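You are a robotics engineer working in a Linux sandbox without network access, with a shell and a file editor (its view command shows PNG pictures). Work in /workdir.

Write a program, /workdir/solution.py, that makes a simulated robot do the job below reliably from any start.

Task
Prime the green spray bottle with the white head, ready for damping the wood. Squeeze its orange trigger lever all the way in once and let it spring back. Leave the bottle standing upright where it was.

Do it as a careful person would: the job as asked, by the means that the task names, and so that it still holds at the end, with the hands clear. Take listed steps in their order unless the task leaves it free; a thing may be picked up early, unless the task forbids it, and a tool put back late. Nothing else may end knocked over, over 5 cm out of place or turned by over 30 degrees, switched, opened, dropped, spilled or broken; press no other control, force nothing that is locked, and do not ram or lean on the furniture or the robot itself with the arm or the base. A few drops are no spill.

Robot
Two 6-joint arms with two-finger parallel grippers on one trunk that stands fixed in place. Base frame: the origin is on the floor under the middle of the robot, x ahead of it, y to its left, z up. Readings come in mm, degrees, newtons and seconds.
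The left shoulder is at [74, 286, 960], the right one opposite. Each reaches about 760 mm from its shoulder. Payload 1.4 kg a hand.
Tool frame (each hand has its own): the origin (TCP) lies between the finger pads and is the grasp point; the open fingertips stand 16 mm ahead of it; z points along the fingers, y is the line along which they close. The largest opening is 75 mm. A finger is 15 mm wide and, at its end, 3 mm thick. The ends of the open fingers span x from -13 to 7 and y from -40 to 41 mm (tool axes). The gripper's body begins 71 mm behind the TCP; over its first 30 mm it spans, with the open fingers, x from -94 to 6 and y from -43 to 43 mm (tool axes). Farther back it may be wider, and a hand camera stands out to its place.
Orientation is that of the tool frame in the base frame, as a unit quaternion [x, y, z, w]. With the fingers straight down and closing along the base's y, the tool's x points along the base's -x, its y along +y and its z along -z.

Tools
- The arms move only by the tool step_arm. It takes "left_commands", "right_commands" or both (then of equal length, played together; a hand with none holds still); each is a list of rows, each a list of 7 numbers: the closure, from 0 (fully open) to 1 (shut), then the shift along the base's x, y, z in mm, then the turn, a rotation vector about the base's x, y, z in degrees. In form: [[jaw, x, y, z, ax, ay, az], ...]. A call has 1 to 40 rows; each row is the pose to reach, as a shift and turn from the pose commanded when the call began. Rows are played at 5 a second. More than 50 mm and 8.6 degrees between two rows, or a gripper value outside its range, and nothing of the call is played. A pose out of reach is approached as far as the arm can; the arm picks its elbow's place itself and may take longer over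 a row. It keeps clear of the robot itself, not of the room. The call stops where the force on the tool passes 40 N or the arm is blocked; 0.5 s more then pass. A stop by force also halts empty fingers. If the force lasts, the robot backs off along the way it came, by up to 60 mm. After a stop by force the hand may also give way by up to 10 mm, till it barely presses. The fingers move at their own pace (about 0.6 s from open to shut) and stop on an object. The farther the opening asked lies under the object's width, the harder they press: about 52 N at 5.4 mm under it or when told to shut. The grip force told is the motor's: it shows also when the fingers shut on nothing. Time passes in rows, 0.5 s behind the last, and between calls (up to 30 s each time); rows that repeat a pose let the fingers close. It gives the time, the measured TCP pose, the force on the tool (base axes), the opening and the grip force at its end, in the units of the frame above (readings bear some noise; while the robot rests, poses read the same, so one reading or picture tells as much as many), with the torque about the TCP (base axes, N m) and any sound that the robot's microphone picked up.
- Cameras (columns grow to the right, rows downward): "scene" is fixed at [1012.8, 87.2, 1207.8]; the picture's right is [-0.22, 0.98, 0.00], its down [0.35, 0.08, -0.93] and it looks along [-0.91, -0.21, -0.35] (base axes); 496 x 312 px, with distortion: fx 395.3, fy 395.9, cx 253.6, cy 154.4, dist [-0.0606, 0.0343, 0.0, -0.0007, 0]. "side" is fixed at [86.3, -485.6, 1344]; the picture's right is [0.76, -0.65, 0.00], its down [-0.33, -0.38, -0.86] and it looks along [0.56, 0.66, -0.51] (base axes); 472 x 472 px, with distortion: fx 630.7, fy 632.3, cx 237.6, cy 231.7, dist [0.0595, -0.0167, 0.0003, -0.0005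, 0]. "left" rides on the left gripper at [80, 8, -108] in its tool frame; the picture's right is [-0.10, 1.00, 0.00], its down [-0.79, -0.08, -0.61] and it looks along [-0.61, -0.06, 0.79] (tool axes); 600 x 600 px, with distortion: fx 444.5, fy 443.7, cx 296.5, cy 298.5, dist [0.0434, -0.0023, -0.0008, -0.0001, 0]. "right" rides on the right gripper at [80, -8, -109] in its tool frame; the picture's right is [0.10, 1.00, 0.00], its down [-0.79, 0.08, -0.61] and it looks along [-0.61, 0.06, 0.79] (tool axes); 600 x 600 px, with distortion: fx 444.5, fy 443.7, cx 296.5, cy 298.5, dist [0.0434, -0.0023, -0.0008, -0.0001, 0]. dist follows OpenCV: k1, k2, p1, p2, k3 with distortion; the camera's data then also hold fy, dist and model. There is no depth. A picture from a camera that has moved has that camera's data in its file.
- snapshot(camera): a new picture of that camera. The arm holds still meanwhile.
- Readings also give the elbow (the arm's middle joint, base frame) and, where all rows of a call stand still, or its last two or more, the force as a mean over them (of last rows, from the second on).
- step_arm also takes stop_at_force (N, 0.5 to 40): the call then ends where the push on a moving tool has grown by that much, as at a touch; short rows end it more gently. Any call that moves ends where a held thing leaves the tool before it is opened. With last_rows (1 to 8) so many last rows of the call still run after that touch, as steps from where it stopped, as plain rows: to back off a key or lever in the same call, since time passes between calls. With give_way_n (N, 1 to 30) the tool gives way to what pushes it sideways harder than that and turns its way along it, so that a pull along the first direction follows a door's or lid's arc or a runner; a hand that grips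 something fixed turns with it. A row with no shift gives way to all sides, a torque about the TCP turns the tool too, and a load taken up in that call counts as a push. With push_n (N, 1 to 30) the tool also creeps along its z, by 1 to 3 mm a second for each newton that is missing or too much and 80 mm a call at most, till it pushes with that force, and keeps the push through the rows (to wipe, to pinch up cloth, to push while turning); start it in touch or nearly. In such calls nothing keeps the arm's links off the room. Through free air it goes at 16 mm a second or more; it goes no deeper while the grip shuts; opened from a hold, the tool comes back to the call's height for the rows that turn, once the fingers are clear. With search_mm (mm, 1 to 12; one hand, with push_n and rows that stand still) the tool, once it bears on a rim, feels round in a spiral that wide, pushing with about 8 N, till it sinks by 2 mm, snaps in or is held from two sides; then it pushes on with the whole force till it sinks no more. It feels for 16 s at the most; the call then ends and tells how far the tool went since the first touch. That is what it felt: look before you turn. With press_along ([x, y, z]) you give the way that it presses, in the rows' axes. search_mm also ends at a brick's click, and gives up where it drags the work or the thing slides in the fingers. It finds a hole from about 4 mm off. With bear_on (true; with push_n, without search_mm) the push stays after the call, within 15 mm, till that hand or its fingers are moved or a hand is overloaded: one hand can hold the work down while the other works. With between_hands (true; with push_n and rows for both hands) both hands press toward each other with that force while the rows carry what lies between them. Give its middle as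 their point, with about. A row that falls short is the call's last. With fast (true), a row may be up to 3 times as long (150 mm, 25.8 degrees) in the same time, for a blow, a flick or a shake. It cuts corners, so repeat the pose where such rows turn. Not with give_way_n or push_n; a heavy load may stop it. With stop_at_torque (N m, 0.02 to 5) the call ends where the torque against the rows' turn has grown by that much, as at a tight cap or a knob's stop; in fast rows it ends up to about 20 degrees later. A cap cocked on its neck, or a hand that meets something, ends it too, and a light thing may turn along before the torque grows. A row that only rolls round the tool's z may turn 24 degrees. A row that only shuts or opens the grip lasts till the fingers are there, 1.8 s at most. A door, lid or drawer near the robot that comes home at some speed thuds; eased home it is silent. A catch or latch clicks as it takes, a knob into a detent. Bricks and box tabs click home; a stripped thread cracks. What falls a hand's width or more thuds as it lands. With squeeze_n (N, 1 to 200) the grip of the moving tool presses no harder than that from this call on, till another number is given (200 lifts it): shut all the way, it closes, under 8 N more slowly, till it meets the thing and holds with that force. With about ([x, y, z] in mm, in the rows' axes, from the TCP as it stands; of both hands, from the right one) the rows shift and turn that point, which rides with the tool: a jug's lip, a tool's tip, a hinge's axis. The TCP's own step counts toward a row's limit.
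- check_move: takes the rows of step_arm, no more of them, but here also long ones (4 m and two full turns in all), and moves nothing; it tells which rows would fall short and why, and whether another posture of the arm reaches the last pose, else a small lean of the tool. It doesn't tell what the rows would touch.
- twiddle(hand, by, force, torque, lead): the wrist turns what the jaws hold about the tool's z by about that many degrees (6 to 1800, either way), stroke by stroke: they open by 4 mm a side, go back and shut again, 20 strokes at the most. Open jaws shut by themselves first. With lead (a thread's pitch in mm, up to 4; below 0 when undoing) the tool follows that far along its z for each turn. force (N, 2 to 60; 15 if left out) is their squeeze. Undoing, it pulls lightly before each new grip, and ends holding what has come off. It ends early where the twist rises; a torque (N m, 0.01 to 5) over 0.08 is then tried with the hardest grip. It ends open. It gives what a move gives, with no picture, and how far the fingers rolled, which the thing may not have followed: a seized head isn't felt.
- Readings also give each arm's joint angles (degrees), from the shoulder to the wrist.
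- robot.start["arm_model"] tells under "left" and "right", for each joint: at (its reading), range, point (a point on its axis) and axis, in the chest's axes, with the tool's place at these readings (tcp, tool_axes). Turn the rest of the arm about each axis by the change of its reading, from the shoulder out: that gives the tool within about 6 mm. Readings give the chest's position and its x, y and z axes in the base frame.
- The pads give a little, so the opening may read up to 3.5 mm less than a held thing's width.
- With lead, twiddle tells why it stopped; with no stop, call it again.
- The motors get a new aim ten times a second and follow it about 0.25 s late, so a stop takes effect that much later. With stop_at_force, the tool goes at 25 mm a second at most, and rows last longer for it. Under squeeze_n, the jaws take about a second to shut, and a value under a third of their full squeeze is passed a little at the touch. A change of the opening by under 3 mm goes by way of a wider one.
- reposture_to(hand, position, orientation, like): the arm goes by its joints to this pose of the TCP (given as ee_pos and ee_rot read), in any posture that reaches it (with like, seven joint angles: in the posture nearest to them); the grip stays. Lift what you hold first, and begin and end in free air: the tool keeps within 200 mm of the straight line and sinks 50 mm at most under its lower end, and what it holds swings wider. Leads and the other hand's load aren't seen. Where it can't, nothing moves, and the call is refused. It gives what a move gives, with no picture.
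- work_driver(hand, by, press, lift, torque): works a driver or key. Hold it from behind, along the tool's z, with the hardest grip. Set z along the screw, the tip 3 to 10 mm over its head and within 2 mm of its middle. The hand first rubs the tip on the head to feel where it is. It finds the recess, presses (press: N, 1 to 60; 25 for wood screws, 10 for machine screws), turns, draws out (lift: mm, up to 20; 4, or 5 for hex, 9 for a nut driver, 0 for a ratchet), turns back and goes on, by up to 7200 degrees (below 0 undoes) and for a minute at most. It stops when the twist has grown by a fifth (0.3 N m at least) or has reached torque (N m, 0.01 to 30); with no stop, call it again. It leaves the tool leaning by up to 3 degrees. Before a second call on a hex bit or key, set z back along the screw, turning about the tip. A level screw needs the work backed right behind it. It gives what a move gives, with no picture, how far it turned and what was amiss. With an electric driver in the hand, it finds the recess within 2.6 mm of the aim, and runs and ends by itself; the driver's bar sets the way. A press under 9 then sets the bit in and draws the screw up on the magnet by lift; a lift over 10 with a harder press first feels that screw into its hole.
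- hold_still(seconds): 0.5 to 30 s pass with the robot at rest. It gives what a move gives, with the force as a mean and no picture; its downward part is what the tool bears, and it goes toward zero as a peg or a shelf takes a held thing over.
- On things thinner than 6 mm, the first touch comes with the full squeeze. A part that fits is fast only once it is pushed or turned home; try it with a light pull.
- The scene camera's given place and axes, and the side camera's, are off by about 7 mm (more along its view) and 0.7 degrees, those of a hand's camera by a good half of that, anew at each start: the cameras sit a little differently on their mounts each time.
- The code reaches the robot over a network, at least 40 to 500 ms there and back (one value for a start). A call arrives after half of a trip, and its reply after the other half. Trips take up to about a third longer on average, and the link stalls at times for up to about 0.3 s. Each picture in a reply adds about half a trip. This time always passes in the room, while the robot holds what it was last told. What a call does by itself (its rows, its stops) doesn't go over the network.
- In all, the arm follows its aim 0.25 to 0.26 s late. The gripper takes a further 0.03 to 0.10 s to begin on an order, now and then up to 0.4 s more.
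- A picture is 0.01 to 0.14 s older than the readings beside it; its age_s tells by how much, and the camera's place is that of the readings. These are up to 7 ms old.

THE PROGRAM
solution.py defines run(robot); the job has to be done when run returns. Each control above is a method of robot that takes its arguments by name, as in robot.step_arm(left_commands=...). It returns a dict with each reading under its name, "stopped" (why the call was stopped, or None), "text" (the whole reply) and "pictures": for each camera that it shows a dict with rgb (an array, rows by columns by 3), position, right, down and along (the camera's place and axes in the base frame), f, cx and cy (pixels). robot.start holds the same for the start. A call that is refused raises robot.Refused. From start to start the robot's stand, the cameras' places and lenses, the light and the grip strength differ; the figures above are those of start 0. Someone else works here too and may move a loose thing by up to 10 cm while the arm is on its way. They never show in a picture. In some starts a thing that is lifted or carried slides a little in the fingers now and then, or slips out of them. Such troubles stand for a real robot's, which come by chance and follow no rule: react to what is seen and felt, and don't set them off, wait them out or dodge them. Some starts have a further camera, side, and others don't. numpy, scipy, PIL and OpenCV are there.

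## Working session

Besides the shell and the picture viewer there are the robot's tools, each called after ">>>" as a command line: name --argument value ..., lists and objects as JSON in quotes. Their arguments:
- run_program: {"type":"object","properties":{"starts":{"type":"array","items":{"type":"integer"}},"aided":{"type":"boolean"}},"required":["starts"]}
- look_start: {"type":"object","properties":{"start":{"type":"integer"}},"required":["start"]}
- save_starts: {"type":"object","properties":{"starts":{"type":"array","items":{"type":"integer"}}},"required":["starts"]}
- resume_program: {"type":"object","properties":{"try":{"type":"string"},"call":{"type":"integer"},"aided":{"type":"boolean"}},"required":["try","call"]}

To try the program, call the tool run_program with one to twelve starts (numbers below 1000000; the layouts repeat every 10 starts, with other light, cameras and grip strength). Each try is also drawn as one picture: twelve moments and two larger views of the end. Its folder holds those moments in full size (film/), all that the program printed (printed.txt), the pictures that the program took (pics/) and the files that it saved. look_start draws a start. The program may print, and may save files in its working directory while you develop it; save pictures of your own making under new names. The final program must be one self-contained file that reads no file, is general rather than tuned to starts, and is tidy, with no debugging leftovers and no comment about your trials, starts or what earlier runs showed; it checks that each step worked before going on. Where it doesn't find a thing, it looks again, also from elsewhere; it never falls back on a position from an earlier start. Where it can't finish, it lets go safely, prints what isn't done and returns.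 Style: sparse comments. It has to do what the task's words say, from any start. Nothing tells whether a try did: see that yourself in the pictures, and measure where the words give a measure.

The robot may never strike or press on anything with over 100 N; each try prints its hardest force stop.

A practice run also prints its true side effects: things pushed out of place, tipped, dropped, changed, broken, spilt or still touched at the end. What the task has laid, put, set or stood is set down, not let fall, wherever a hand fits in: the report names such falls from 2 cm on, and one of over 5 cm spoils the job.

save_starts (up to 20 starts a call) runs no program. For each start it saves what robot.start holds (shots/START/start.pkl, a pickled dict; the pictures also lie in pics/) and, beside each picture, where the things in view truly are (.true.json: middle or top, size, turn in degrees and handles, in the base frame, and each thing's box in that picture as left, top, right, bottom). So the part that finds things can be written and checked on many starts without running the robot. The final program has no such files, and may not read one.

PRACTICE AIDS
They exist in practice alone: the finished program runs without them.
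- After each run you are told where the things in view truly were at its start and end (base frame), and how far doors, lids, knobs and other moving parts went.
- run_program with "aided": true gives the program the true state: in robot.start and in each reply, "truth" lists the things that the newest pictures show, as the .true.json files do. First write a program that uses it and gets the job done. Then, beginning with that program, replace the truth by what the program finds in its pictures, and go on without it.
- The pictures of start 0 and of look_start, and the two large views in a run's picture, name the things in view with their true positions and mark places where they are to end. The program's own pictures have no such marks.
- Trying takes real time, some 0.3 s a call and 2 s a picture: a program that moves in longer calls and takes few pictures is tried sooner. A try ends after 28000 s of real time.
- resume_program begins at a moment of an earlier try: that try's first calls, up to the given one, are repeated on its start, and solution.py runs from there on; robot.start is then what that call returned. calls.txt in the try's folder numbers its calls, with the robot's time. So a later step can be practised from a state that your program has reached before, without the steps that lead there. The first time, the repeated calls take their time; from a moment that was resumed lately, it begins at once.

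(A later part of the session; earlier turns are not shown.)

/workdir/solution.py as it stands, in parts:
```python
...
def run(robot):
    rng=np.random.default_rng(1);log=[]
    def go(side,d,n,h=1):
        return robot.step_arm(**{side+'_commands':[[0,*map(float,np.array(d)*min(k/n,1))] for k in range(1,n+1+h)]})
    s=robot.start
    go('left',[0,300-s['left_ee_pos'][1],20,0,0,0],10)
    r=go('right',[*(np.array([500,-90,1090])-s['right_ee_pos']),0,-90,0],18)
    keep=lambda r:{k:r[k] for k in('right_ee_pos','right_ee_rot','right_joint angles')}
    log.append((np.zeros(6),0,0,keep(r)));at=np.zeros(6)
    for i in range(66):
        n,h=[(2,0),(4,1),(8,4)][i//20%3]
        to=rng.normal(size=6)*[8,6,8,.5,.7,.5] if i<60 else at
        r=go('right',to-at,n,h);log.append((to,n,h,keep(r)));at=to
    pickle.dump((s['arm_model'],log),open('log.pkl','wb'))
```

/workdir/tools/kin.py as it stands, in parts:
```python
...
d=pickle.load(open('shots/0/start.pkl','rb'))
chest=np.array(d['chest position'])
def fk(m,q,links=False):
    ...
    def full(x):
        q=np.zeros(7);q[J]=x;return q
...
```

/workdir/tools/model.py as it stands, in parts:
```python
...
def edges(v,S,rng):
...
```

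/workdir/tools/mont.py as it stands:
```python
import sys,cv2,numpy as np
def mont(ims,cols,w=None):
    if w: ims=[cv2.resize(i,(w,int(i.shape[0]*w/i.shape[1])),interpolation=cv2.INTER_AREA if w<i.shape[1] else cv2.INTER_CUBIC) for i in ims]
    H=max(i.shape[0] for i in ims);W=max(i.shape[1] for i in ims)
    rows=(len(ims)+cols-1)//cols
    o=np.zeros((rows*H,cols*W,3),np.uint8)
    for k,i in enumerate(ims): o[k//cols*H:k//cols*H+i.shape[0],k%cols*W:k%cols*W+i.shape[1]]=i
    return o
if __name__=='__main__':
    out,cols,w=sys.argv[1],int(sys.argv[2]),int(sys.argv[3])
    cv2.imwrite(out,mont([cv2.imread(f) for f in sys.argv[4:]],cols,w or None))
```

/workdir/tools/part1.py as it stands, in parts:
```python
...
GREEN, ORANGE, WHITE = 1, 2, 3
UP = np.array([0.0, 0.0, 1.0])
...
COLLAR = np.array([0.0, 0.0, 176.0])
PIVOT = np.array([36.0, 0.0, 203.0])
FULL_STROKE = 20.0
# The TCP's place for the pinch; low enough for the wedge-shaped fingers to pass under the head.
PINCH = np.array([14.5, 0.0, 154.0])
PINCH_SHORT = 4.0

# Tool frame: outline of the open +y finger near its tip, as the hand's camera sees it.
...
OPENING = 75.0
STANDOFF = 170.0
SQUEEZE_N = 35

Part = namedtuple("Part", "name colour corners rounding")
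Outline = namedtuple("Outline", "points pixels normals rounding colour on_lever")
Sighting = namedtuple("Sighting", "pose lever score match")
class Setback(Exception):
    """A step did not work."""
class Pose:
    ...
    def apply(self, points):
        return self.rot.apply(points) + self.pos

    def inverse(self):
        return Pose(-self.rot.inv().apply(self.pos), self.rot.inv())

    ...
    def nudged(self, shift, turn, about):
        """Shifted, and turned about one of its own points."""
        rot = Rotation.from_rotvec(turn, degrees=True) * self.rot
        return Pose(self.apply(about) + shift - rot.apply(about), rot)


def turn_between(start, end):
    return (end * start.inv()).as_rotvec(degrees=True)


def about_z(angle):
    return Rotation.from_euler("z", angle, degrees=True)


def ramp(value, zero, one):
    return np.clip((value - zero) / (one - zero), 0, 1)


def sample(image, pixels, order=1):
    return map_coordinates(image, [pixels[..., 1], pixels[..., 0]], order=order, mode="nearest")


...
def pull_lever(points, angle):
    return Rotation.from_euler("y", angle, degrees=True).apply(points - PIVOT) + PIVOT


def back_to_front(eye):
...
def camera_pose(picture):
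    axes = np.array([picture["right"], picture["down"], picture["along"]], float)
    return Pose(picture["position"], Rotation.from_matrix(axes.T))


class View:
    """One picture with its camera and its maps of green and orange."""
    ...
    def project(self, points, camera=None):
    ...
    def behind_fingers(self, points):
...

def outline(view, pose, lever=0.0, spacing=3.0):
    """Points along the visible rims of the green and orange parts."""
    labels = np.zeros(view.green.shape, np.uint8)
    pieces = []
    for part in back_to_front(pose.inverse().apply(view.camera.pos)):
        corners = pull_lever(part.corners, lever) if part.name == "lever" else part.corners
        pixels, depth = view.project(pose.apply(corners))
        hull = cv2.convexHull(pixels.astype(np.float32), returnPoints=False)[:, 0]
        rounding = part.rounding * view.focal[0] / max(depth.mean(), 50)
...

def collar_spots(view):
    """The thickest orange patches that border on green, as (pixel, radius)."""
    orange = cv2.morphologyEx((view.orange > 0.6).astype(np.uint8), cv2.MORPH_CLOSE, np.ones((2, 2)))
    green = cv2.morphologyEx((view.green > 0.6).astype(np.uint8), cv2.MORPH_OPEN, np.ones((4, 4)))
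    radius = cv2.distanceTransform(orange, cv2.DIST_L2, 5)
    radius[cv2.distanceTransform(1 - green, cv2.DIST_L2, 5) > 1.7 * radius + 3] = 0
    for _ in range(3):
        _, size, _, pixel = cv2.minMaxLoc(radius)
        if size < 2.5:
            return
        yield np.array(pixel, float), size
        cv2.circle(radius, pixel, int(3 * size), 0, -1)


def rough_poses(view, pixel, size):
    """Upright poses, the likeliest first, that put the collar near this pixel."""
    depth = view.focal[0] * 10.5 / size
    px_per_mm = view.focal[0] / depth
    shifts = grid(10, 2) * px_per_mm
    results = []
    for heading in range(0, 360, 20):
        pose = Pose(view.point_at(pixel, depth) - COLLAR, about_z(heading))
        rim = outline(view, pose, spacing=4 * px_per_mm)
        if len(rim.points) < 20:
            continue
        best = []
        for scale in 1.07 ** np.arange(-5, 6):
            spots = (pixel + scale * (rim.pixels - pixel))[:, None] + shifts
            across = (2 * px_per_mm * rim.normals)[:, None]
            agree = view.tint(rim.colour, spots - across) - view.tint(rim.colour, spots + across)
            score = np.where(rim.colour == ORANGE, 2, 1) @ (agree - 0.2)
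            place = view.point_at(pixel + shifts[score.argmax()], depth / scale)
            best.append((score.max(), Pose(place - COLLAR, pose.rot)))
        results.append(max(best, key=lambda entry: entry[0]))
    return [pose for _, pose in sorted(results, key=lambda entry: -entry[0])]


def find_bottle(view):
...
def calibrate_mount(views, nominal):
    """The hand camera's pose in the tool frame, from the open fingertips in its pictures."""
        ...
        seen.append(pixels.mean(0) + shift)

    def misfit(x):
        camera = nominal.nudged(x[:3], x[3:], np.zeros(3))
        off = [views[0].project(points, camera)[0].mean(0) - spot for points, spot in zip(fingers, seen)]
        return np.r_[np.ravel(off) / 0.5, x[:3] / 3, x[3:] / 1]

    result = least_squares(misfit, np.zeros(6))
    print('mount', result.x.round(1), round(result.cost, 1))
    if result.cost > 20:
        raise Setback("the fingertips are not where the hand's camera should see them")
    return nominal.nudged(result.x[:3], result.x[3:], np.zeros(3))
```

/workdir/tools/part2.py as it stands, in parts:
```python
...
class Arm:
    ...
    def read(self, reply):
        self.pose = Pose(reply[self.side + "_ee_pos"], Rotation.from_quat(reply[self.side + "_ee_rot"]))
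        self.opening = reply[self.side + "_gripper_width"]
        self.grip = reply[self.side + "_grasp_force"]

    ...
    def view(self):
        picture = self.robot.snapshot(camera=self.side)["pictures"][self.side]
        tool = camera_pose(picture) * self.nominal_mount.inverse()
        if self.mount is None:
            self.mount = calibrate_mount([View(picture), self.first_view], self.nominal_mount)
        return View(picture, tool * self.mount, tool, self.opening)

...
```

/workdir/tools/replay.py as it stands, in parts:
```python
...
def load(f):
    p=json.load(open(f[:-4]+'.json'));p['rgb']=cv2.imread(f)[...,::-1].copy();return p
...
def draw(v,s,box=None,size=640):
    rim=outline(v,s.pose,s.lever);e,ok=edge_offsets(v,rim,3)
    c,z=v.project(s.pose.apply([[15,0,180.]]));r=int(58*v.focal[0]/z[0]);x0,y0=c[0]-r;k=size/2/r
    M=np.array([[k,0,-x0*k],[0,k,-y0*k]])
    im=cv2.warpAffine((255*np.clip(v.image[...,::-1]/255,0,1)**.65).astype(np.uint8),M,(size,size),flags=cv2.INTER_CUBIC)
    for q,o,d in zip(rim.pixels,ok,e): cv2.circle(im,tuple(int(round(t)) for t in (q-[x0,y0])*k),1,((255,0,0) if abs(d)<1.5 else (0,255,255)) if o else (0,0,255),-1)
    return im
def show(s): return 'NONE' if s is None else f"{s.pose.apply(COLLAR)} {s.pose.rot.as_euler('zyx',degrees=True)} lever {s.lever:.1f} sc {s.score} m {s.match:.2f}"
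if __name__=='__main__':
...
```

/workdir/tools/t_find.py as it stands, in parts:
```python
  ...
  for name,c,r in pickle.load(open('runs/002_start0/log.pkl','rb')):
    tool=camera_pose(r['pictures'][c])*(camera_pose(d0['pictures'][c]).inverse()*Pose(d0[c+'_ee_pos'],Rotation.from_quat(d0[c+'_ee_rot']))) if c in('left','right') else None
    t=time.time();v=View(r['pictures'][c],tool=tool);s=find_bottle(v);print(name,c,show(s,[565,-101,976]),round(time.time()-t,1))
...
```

View /workdir/v/a.png

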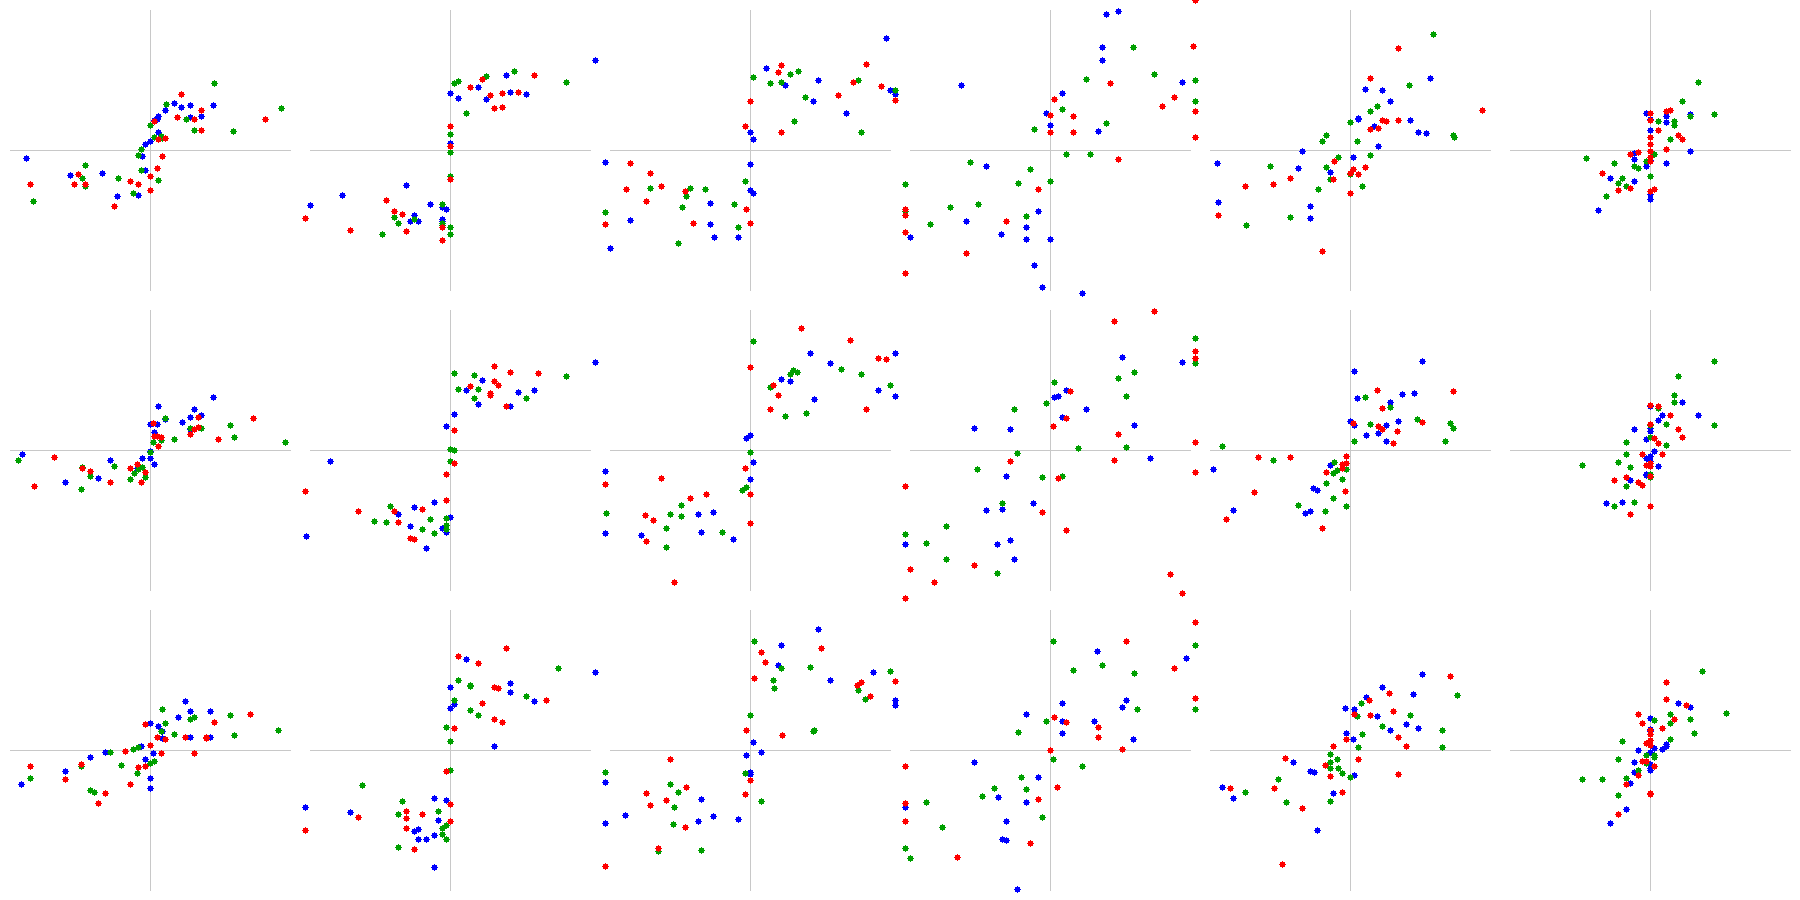

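```bash
cd /workdir && cp tools/part1.py tools/part1_v1.py && python - <<'E'
s=open('tools/part1.py').read()
a=s.index('def outline(');b=s.index('def collar_spots(')
new='''def outline(view, pose, lever=0.0):
    """Points along the visible rims of the green and orange parts."""
    parts = back_to_front(pose.inverse().apply(view.camera.pos))
    layers = np.full(view.green.shape, len(parts), np.uint8)
    pieces = []
    for layer, part in enumerate(parts):
        corners = pull_lever(part.corners, lever) if part.name == "lever" else part.corners
        pixels, depth = view.project(pose.apply(corners))
        hull = cv2.convexHull(pixels.astype(np.float32), returnPoints=False)[:, 0]
        px_per_mm = view.focal[0] / max(depth.mean(), 50)
        rounding = part.rounding * px_per_mm
        polygon = np.round(np.clip(pixels[hull], -5000, 5000) * 16).astype(np.int32)
        cv2.fillConvexPoly(layers, polygon, layer, shift=4)
        if rounding > 0.7:
            cv2.polylines(layers, [polygon], True, layer, round(2 * rounding - 0.5), shift=4)
        if part.colour == WHITE:
            continue
        after = np.roll(hull, -1)
        sides = pixels[after] - pixels[hull]
        lengths = np.linalg.norm(sides, axis=1) + 1e-9
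        run = np.r_[0, np.cumsum(lengths)]
        spacing = max(2.5, (2.5 if part.colour == GREEN else 1) * px_per_mm, run[-1] / 400)
        marks = np.arange(spacing / 2, run[-1], spacing)
        side = np.searchsorted(run, marks) - 1
        share = ((marks - run[side]) / lengths[side])[:, None]
        spots = pixels[hull[side]] + share * sides[side]
        normals = sides[side][:, ::-1] * [1, -1] / lengths[side, None]
        normals *= np.sign(((spots - pixels[hull].mean(0)) * normals).sum(1))[:, None]
        points = (1 - share) * part.corners[hull[side]] + share * part.corners[after[side]]
        same = [np.full(len(side), value) for value in (rounding, part.colour, part.name == "lever", layer)]
        pieces.append((points, spots + rounding * normals, normals, *same))
    *fields, own = map(np.concatenate, zip(*pieces))
    rim = Outline(*fields)
    names = np.array([part.name for part in parts] + [""])
    colours = np.array([part.colour for part in parts] + [0])
    inner = sample(layers, rim.pixels - 1.5 * rim.normals, 0)
    outer = sample(layers, rim.pixels + 2.5 * rim.normals, 0)
    keep = (outer == len(parts)) | (outer < own) & (colours[outer] != rim.colour) & (rim.colour == ORANGE)
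    keep &= (names[inner] == names[own]) & ((colours[outer] != WHITE) | (abs(rim.points[:, 2] - 200) > 5))
    keep &= ((rim.pixels > 3) & (rim.pixels < np.array(layers.shape[::-1]) - 4)).all(1)
    keep &= ~view.behind_fingers(pose.apply(posed_points(rim, lever)))
    return Outline(*(field[keep] for field in rim))


def posed_points(rim, lever):
    return np.where(rim.on_lever[:, None], pull_lever(rim.points, lever), rim.points)


def strongest(profiles, first, last):
    """For each place on the profiles, their largest value from first to last steps farther on."""
    return np.maximum.reduce([np.roll(profiles, -step, 1) for step in range(first, last + 1)])


def edge_offsets(view, rim, reach, px_per_mm):
    """For each outline point: how far outward its part ends, and whether such an edge was found.

    Glare washes the colour out of a rim, so an edge may lie a little beyond the colour's end.
    """
    glare = max(round(2 * GLARE_WIDTH * px_per_mm), 6)
    margin = glare + 4
    steps = np.arange(-round(2 * reach) - margin, round(2 * reach) + margin + 1) / 2
    pixels = rim.pixels[:, None] + steps[None, :, None] * rim.normals[:, None]
    rgb = np.stack([sample(view.image[..., k], pixels) for k in range(3)], -1)
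    tint = view.tint(rim.colour, pixels)
    slope = np.gradient(rgb, 0.5, axis=1)
    contrast = np.linalg.norm(slope, axis=-1)
    sharp = np.maximum(contrast - 0.25 * (np.roll(contrast, 5, 1) + np.roll(contrast, -5, 1)), 0)
    edge = sharp / (sharp + 3) * (contrast >= strongest(contrast, -2, 2))
    inside = np.maximum(strongest(tint, -6, -2), 0.7 * strongest(tint, -glare, -2))
    drop = np.clip(1.5 * (inside - strongest(tint, 4, 6)), 0, 1)
    brighter = slope.sum(-1) > 0
    outdone = brighter * strongest(edge * drop * ~brighter, 2, glare)
    score = (edge * drop * (1 - outdone))[:, margin:-margin]
    steps, contrast = steps[margin:-margin], contrast[:, margin - 1:1 - margin]
    best = (score * np.exp(-0.5 * (steps / reach) ** 2)).argmax(1)
    rows = np.arange(len(best))
    before, peak, behind = (contrast[rows, best + k] for k in range(3))
    between = np.clip((behind - before) / (4 * np.maximum(2 * peak - before - behind, 1e-6)), -0.25, 0.25)
    return steps[best] + between, score[rows, best] > 0.1


def fit(view, guess, turn_doubt, lever=0.0, lever_doubt=0.01):
    """Pull the model's outline onto the picture's edges. The doubts say how far the guess may be off."""
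    state = np.zeros(7)
    stiffness = 3 / np.r_[60, 60, 60, turn_doubt, lever_doubt]
    px_per_mm = view.focal[0] / max(view.project(guess.apply(COLLAR[None]))[1][0], 80)

    def model(x):
        return guess.nudged(x[:3], x[3:6], COLLAR), lever + x[6]

    for reach in np.maximum(np.array([6, 4.5, 3, 2, 1.5, 1, 1]) * px_per_mm, 3):
        rim = outline(view, *model(state))
        offsets, found = edge_offsets(view, rim, reach, px_per_mm)
        if found.sum() < 30:
            return None
        rim, offsets = Outline(*(field[found] for field in rim)), offsets[found]

        def misfit(x):
            pose, angle = model(x)
            pixels = view.project(pose.apply(posed_points(rim, angle)))[0]
            return ((pixels - rim.pixels) * rim.normals).sum(1) + rim.rounding - offsets

        now = misfit(state)
        slopes = np.stack([(misfit(state + 0.01 * axis) - now) / 0.01 for axis in np.eye(7)], 1)
        step = np.zeros(7)
        for _ in range(5):
            weight = 1 / np.sqrt(1 + ((now + slopes @ step) / (reach / 3)) ** 2)
            step = -np.linalg.lstsq(np.r_[slopes * weight[:, None], np.diag(stiffness)],
                                    np.r_[now * weight, state * stiffness], rcond=None)[0]
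        state += step

    rim = outline(view, *model(state))
    offsets, found = edge_offsets(view, rim, 3, px_per_mm)
    hits = found & (abs(offsets) < max(1.3, 0.6 * px_per_mm))
    groups = rim.colour == GREEN, rim.colour == ORANGE, rim.on_lever
    match = min(hits[group].sum() / max(group.sum(), 10) for group in groups)
    return Sighting(*model(state), hits.sum() - 0.5 * (~hits).sum(), match)


'''
s=s[:a]+new+s[b:]
s=s.replace('FULL_STROKE = 20.0\n','FULL_STROKE = 20.0\nGLARE_WIDTH = 4.0\n')
s=s.replace("rim = outline(view, pose, spacing=4 * px_per_mm)","rim = Outline(*(field[::2] for field in outline(view, pose)))")
s=s.replace("score = np.where(rim.colour == ORANGE, 2, 1) @ (agree - 0.2)","score = (agree - 0.2).sum(0)")
open('tools/part1.py','w').write(s)
s=open('tools/replay.py').read()
s=s.replace("rim=outline(v,s.pose,s.lever);e,ok=edge_offsets(v,rim,3)\n    c,z=v.project(s.pose.apply([[15,0,180.]]));","rim=outline(v,s.pose,s.lever);c,z=v.project(s.pose.apply([[15,0,180.]]));e,ok=edge_offsets(v,rim,max(3,1.5*v.focal[0]/z[0]),v.focal[0]/z[0]);")
s=s.replace("    return im\n","    for q,o,d,n in zip(rim.pixels,ok,e,rim.normals):\n        if o and abs(d)>=1.5: cv2.circle(im,tuple(int(round(t)) for t in (q+d*n-[x0,y0])*k),1,(255,0,255),-1)\n    return im\n")
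open('tools/replay.py','w').write(s)
E
export OMP_NUM_THREADS=1 OPENBLAS_NUM_THREADS=1; cat tools/part1.py tools/part2.py > solution.py; python tools/replay.py runs/003_start0 0 2 3 4 6 9
```

```text
mount [-1.3  1.1  0.  -0.2 -0.3 -0.2] 0.2
[ 577.3 -103.   952.5] [87.8  0.4 -1.2] lever -0.0 sc 147.0 m 0.65 | NONE
[ 578.7 -104.2  949.5] [87.8 -3.3  0.6] lever 0.0 sc 139.0 m 0.76 | [ 577.7 -104.3  948.8] [88.8 -1.5  0.7] lever 0.0 sc 137.5 m 0.75
[ 578.7 -102.2  951.2] [84.2 -1.9  0.5] lever 0.0 sc 162.0 m 0.78 | [ 579.9 -102.3  951.9] [86.4 -2.1  0.6] lever 0.0 sc 141.0 m 0.73
[ 579.1 -102.7  952.9] [85.3 -0.7  1.1] lever 0.0 sc 160.0 m 0.75 | [ 578.9 -102.7  952.9] [84.8 -0.8  1.1] lever 0.0 sc 159.0 m 0.73
[ 578.1 -103.   954.1] [86.8  1.6  0.6] lever 0.0 sc 188.0 m 0.67 | [ 578.6 -102.8  954.1] [85.6 -0.5  1.3] lever 0.0 sc 167.5 m 0.77
[ 577.7 -102.6  954.2] [85.4 -0.4  1.4] lever 0.0 sc 186.5 m 0.81 | [ 578.  -102.7  954.2] [85.8 -0.1  1.4] lever 0.0 sc 167.5 m 0.76
[ 579.  -103.4  955.4] [88.3  3.   0.4] lever 0.0 sc 229.5 m 0.86 | [ 577.6 -103.2  954.1] [85.8  0.3  1.7] lever 0.0 sc 177.0 m 0.78
[ 576.2 -101.3  955.4] [87.1  1.9  0.5] lever 0.0 sc 176.5 m 0.68 | [ 574.8 -101.3  953.1] [86.5  1.   1.3] lever 0.0 sc 125.0 m 0.51
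[ 578.1 -103.6  955.8] [88.1  2.9  0.2] lever 0.0 sc 195.5 m 0.76 | [ 577.9 -103.3  955. ] [86.   0.1  1.3] lever 0.0 sc 163.0 m 0.72
[ 577.8 -103.6  956. ] [88.1  3.   0.1] lever 0.0 sc 212.0 m 0.79 | [ 578.  -103.2  955.4] [86.4  0.2  1.3] lever 0.0 sc 168.5 m 0.70
[ 578.2 -102.4  955.8] [88.7  2.4  0.4] lever 0.0 sc 183.5 m 0.68 | [ 578.1 -102.4  955.8] [88.6  2.4  0.4] lever 0.0 sc 167.5 m 0.60
[ 577.8 -101.   955.8] [89.6  2.6  0.3] lever 0.0 sc 183.0 m 0.75 | [ 577.4 -100.9  954.9] [88.   0.6  1.3] lever 0.0 sc 155.5 m 0.73
```

View /workdir/v/a.png

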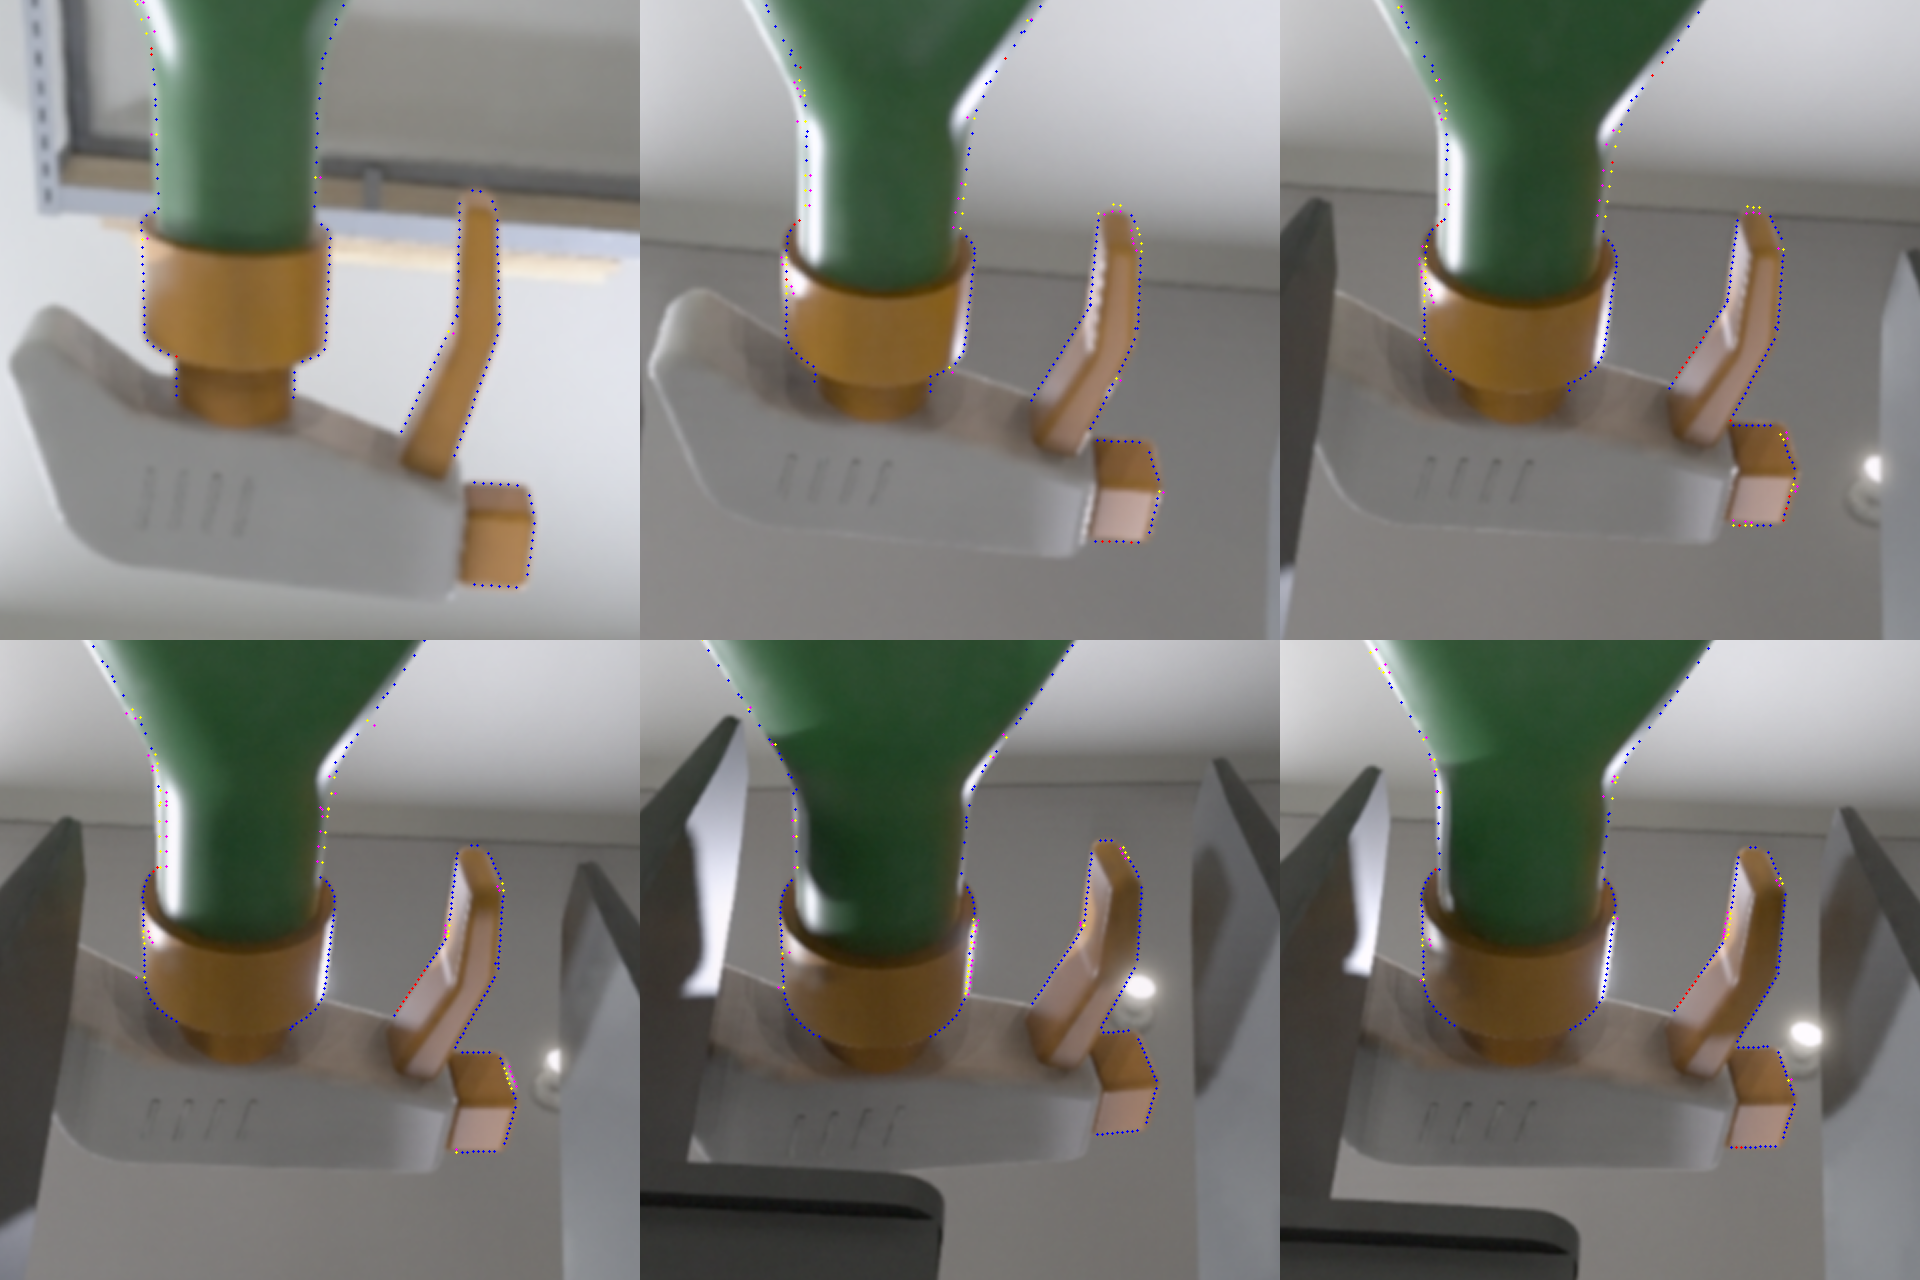

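```bash
cd /workdir && python - <<'E'
s=open('tools/part1.py').read()
s=s.replace("    print('mount', result.x.round(1), round(result.cost, 1))\n","")
s=s.replace("PINCH_SHORT = 4.0\n","PINCH_SHORT = 1.0\n")
s=s.replace("""STANDOFF = 170.0
SQUEEZE_N = 35
""","""FINGER_SLOPE = 0.85
STANDOFF = 170.0
JOINT_SLACK = np.array([0.2, 0.5, 0.5, 0.45, 0.25, 0.2])
""")
open('tools/part1.py','w').write(s)
E
cat > tools/part2.py <<'E'


# ---------------------------------------------------------------- moving

class Arm:
    def __init__(self, robot, side):
        self.robot, self.side = robot, side
        self.model = robot.start["arm_model"][side]
        self.driven = np.any(self.model["axis"], axis=1)
        self.shoulder = np.add(robot.start["chest position"], self.model["point"][0])
        self.read(robot.start)
        self.home = self.pose
        self.slack = np.zeros(6)
        picture = robot.start["pictures"][side]
        self.nominal_mount = self.pose.inverse() * camera_pose(picture)
        self.mount = None
        self.first_view = View(picture)

    def read(self, reply):
        self.pose = Pose(reply[self.side + "_ee_pos"], Rotation.from_quat(reply[self.side + "_ee_rot"]))
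        self.joints = np.array(reply[self.side + "_joint angles"], float)
        self.opening = reply[self.side + "_gripper_width"]
        self.grip = reply[self.side + "_grasp_force"]

    def jacobian(self):
        """The tool's shift and turn per degree of each joint."""
        link, axes, points = Pose(np.zeros(3), Rotation.identity()), [], []
        for axis, point, angle in zip(self.model["axis"], self.model["point"], self.joints - self.model["at"]):
            axes.append(link.rot.apply(axis))
            points.append(link.apply(point))
            link = link.nudged(0, angle * axes[-1], point)
        shifts = np.radians(np.cross(axes, link.apply(self.model["tcp"]) - points))
        return np.c_[shifts, axes][self.driven].T

    def play(self, rows, **options):
        """Returns why the arm was stopped, if it was."""
        rows = [[float(value) for value in row] for row in rows]
        reply = self.robot.step_arm(**{self.side + "_commands": rows}, **options)
        self.read(reply)
        return reply["stopped"]

    def move(self, target, stride=25.0):
        """Go there with open fingers. Joints that reverse get their friction's slack on top."""
        start, before = self.pose, self.jacobian()
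        step = np.r_[target.pos - start.pos, turn_between(start.rot, target.rot)]
        wanted = np.linalg.lstsq(before, step, rcond=None)[0]
        extra = np.clip(abs(wanted) / 0.15, 0, 1) * (JOINT_SLACK * np.sign(wanted) - self.slack)
        count = min(int(max(np.linalg.norm(step[:3]) / stride, np.linalg.norm(step[3:]) / 5)) + 2, 39)
        shares = np.linspace(0, 1, count + 1)[1:]
        shares = (shares + (1 - np.cos(np.pi * shares)) / 2) / 2
        stopped = self.play([[0, *(share * step + before @ extra)] for share in [*shares, 1]])
        lost = np.r_[target.pos - self.pose.pos, turn_between(self.pose.rot, target.rot)]
        self.slack += extra + np.linalg.lstsq(self.jacobian(), lost, rcond=None)[0]
        self.slack = np.clip(self.slack, -JOINT_SLACK, JOINT_SLACK)
        if stopped:
            raise Setback(f"the {self.side} arm was stopped: {stopped}")

    def set_jaws(self, openings, **options):
        return self.play([[np.clip(1 - opening / OPENING, 0, 1), *np.zeros(6)] for opening in openings], **options)

    def let_go(self):
        for _ in range(3):
            if self.opening > OPENING - 2:
                return
            self.set_jaws([*np.arange(self.opening + 4, OPENING, 4), OPENING, OPENING])
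        if self.opening <= OPENING - 2:
            raise Setback(f"the {self.side} hand does not open")

    def back_off(self, distance):
        self.move(self.pose * Pose([0, 0, -distance], Rotation.identity()), stride=12)

    def park(self):
        place = np.array([self.home.pos[0], self.shoulder[1], self.home.pos[2] + 20])
        if np.linalg.norm(self.pose.pos - place) > 30:
            self.move(Pose(place, self.home.rot))

    def view(self):
        picture = self.robot.snapshot(camera=self.side)["pictures"][self.side]
        tool = camera_pose(picture) * self.nominal_mount.inverse()
        if self.mount is None:
            self.mount = calibrate_mount([View(picture), self.first_view], self.nominal_mount)
        return View(picture, tool * self.mount, tool, self.opening)

    def look(self, last=None):
        for _ in range(2):
            view = self.view()
            seen = best_of([find_bottle(view), last and fit(view, last.pose, [2, 2, 2])])
            if seen:
                return seen
        raise Setback("the hand's camera does not see the bottle")


def best_of(sightings):
    sightings = [seen for seen in sightings if seen and seen.match > 0.4]
    return max(sightings, key=lambda seen: seen.score, default=None)


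def upright(pose):
    nozzle = pose.rot.apply([1, 0, 0])
    return Pose(pose.apply(COLLAR) - COLLAR, about_z(np.degrees(np.arctan2(nozzle[1], nozzle[0]))))


def pinch_pose(bottle, way, gap=0.0):
    """The hand, coming along the bottle's y (way is 1 or -1), this far short of the pinch.

    It is level near the bottle. Farther off it dips, which lifts its camera off the table.
    """
    ahead = np.array([0.0, way, 0.0])
    dip = Rotation.from_euler("y", 15 * ramp(gap, 60, STANDOFF), degrees=True)
    axes = Rotation.from_matrix(np.c_[-UP, np.cross(UP, ahead), ahead])
    return bottle * Pose(PINCH - (PINCH_SHORT + gap) * ahead, axes * dip)


def choose_approach(arms, bottle):
    """The arm and the way in that bend the wrist least."""
    def straightness(choice):
        arm, way = choice
        hand = pinch_pose(bottle, way)
        reach = (hand.apply([0, 0, -200]) - arm.shoulder)[:2]
        return reach @ hand.rot.apply(UP)[:2] / np.linalg.norm(reach)
    return max(((arm, way) for arm in arms for way in (1, -1)), key=straightness)


def close_in(arm, way):
    """Steer the open fingers around neck and trigger, looking again after every step."""
    seen = None
    for _ in range(25):
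        seen = arm.look(seen)
        low, side, depth = pinch_pose(seen.pose, way).inverse().apply(arm.pose.pos)
        gap, astray = -depth, max(abs(side), abs(low) / 2)
        turn = turn_between(arm.pose.rot, pinch_pose(seen.pose, way, gap).rot)
        askew = np.linalg.norm(turn)
        if abs(gap) < 4 and abs(low + FINGER_SLOPE * gap) < 2.5 and abs(side) < 3.5 and askew < 6:
            return seen
        if gap < 45 and (astray > 10 or askew > 12):
            arm.back_off(70 - gap)
            continue
        if gap < 20 or astray < 3 + 0.3 * max(gap - 30, 0) and askew < 4 + 0.1 * gap:
            gap = 0 if gap < 20 else gap - np.clip(0.45 * gap, 16, 50)
        target = pinch_pose(seen.pose, way, gap)
        if gap < 25 and askew < 4:
            target.rot = arm.pose.rot
        arm.move(target, stride=np.clip(gap / 4, 6, 20))
    raise Setback("the fingers did not get around the trigger")


def run(robot):
    arms = [Arm(robot, "left"), Arm(robot, "right")]
    bottle = upright(best_of(find_bottle(View(robot.start["pictures"][c])) for c in ("scene", "side") if c in robot.start["pictures"]).pose)
    arm, way = choose_approach(arms, bottle)
    for other in arms:
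        if other is not arm:
            other.park()
    arm.move(pinch_pose(bottle, way, STANDOFF))
    seen = close_in(arm, way)

    def report(tag, guess):
        view = arm.view()
        s = fit(view, seen.pose, [2, 2, 2], guess, 15)
        print(tag, arm.opening, arm.grip, s and (round(s.lever, 1), round(s.match, 2), (s.pose.apply(COLLAR) - seen.pose.apply(COLLAR)).round(1), turn_between(seen.pose.rot, s.pose.rot).round(1)))
    print(arm.set_jaws([70, 65, 61, 57, 53, 49, 45, 0, 0, 0], squeeze_n=20))
    report('shut', 17)
    print(arm.set_jaws([0, 0, 0], squeeze_n=35))
    report('hard', 17)
    arm.let_go()
    report('open', 3)
    arm.back_off(120)
    report('away', 3)
E
cat > tools/dev.py <<'E'


np.set_printoptions(precision=1, suppress=True, linewidth=200)
_look, _play, _move = Arm.look, Arm.play, Arm.move
def _dlook(self, *a, **k):
    s = _look(self, *a, **k)
    way = 1 if (s.pose.rot.inv() * self.pose.rot).apply(UP)[1] > 0 else -1
    g = pinch_pose(s.pose, way)
    low, side, depth = g.inverse().apply(self.pose.pos)
    print(f'look gap {-depth:.1f} up {-low:.1f} side {side:.1f} edge {-low + .85 * depth:.1f} askew {turn_between(g.rot, self.pose.rot)} match {s.match:.2f}', s.pose.apply(COLLAR), s.pose.rot.as_euler('zyx', degrees=True))
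    return s
def _dplay(self, rows, **k):
    r = _play(self, rows, **k)
    if r or rows[-1][0] or not np.any(rows[-1][1:]): print('   jaws', self.pose.pos, self.opening, self.grip, r)
    return r
def _dmove(self, t, *a, **k):
    try: _move(self, t, *a, **k)
    finally: print('   move', self.side, self.pose.pos, 'err', self.pose.pos - t.pos, turn_between(t.rot, self.pose.rot), self.joints)
Arm.look, Arm.play, Arm.move = _dlook, _dplay, _dmove
E
cat tools/part1.py tools/part2.py tools/dev.py > solution.py; export OMP_NUM_THREADS=1 OPENBLAS_NUM_THREADS=1; python - <<'E'
import pickle,sys
from solution import *
class R: start=pickle.load(open('shots/0/start.pkl','rb'))
a=Arm(R,'right');print(a.jacobian(),a.driven)
b=Pose([565,-101,800],about_z(90));p=pinch_pose(b,-1,170);print(p.pos,p.rot.as_matrix().round(2))
E
sed -i 's/^    if tool and name.*$//' tools/t_find.py; python tools/t_find.py
```

```text
[[-2.5  0.6 -3.5 -3.7  1.3 -0. ]
 [ 4.1  0.3 -1.8 -1.9 -2.6  0.8]
 [ 0.  -4.4 -3.7  0.7 -0.4 -0. ]
 [ 0.  -0.5 -0.5 -0.5 -0.9 -0. ]
 [ 0.   0.9  0.9  0.9 -0.5 -0. ]
 [ 1.   0.   0.  -0.   0.  -1. ]] [ True  True False  True  True  True  True]
[394.  -86.5 954. ] [[-0.3  0.   1. ]
 [ 0.   1.  -0. ]
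 [-1.  -0.  -0.3]]
level0 right [  4.2 -12.1 -18.9] [84.1  1.  -1.2] sc 241.5 m 0.83 1.3
level35 right [  5.8 -10.  -26.5] [88.2  4.6 -0.2] sc 235.5 m 0.88 1.1
level70 right [ -4.1 -23.6 -14.9] [82.4  0.9  6.2] sc 115.5 m 0.62 1.3
s150 right [ 11.8  -4.8 -27.2] [88.   1.9 -1. ] sc 171.0 m 0.92 0.9
s100 right [ 12.6  -5.  -26.2] [87.7  2.1 -0.6] sc 184.0 m 0.85 0.9
s65 right [ 13.   -4.4 -24.8] [87.6  1.6 -0.4] sc 202.5 m 0.90 1.1
s65 scene [8.2 6.3 3.5] [89.4  0.2  0.5] sc 213.0 m 0.75 0.8
s65 side [-13.7  -0.7   0.1] [90.4 -0.1  0.3] sc 243.5 m 0.92 1.0
l1 left [  1.7 -11.2   1.6] [89.1 -2.1 -2. ] sc 255.0 m 0.77 1.2
half right [ 11.2  -4.7 -27.2] [87.7  2.  -0.7] sc 160.5 m 0.76 1.2
l2 left [  1.8 -11.4   1.6] [89.1 -2.1 -2. ] sc 257.5 m 0.78 1.4
0 scene [8.3 6.4 3.5] [88.8  0.2  0.6] sc 226.0 m 0.82 1.2
0 side [-13.6  -0.5  -0. ] [90.4 -0.1  0.2] sc 239.5 m 0.86 1.3
1 scene [ 3.2 -0.1 -5.2] [88.6 -0.2  0. ] sc 184.5 m 0.87 1.1
1 side [-2.6  2.9 -0.2] [89.8 -0.2  0. ] sc 208.5 m 0.86 1.4
2 scene [-4.6  0.5  0.5] [88.   0.  -0.2] sc 187.5 m 0.86 1.1
2 side [ -0.7 -10.7   2.4] [89.9  0.2 -0.1] sc 218.5 m 0.90 1.2
3 scene [ 5.9 -2.3  6.3] [90.  -0.1 -0.1] sc 146.5 m 0.88 1.1
3 side [ 4.4  1.1 -1.1] [90.2 -0.   0.3] sc 263.0 m 0.87 1.3
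4 scene [ 4.4 -1.  -3.1] [90.3  0.3 -0. ] sc 193.5 m 0.89 1.2
4 side [-1.2 21.1  3.4] [91.9  0.   0.1] sc 133.0 m 0.77 1.2
5 scene [12.3  3.4  2.2] [90.9  0.2  0.2] sc 219.0 m 0.89 1.3
5 side [-1.3 12.8  3.3] [90.  -0.1  0.1] sc 232.5 m 0.86 1.3
6 scene [-0.8 -3.7 -0.1] [90.5 -0.1  0.2] sc 216.5 m 0.90 0.9
6 side [-4.2 -3.5  0.1] [89.7 -0.1  0.3] sc 220.5 m 0.86 1.1
7 scene [ 5.2 -0.5  0.1] [89.   0.2  0.1] sc 164.5 m 0.85 1.3
7 side [ 7.1  0.  -8.5] [90.1 -0.3  0.2] sc 203.0 m 0.86 1.3
8 scene [ 2.7  7.9 -1.1] [89.4  0.1 -0.2] sc 170.5 m 0.87 1.2
8 side [ 2.2  3.4 -8.3] [90.   0.1 -0.1] sc 263.5 m 0.91 1.4
9 scene [ 1.2 -7.7 -4.2] [89.   0.1 -0.3] sc 171.5 m 0.88 1.1
9 side [-4.7 -1.8 -9.7] [89.9 -0.1 -0.2] sc 192.5 m 0.86 1.2
10 scene [ 5.8 -3.3  2.4] [90.9  0.3 -0.2] sc 189.5 m 0.92 1.2
10 side [-4.9 -5.6  3.6] [89.5  0.2 -0.3] sc 226.0 m 0.81 1.3
11 scene [-2.2  9.8  4.2] [88.6  0.1  0.1] sc 205.5 m 0.86 1.1
11 side [-1.2  1.8 -3.5] [89.9 -0.3  0. ] sc 215.5 m 0.87 1.3
12 scene [-14.2 -11.    1.8] [90.7  0.   0.1] sc 134.5 m 0.75 1.2
12 side [-2.6 -0.6  2.7] [90.4  0.4 -0.2] sc 300.5 m 0.88 1.3
13 scene [ -1.1   5.8 -10.5] [89.3  0.   0.5] sc 183.0 m 0.89 1.1
13 side NONE 1.5
14 scene [-10.9   6.1   1.6] [89.3  0.1 -0.6] sc 243.5 m 0.97 1.4
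14 side [-13.6  -8.4   7.1] [89.8 -0.2  0.2] sc 215.5 m 0.90 1.2
15 scene [13.1  4.3  9.4] [90.1  0.  -0.2] sc 162.0 m 0.84 1.0
15 side [ 7.5  1.8 -3.3] [90.4 -0.1  0.3] sc 190.0 m 0.87 1.3
16 scene [-0.8 -8.1  2.8] [89.1  0.3  0.1] sc 184.0 m 0.87 1.2
16 side [-0.1  8.8 -0.1] [90.7 -0.2 -0.1] sc 226.5 m 0.88 1.2
17 scene [-3.6  5.9  0.9] [88.5 -0.  -0.3] sc 185.0 m 0.89 1.0
17 side [-3.1 -3.2  4.7] [90.1 -0.3 -0. ] sc 213.5 m 0.88 1.2
18 scene [11.3  0.4  9.1] [86.2  0.1 -1.2] sc 194.5 m 0.90 1.4
18 side [-4.3  1.2  1.9] [89.5 -0.1  0.4] sc 206.0 m 0.84 1.4
19 scene [-1.1 -7.3  1.6] [89.3 -0.2 -0.4] sc 198.0 m 0.87 1.3
19 side [ 1.8 -0.4  5. ] [89.9 -0.   0.4] sc 202.0 m 0.91 1.3
```

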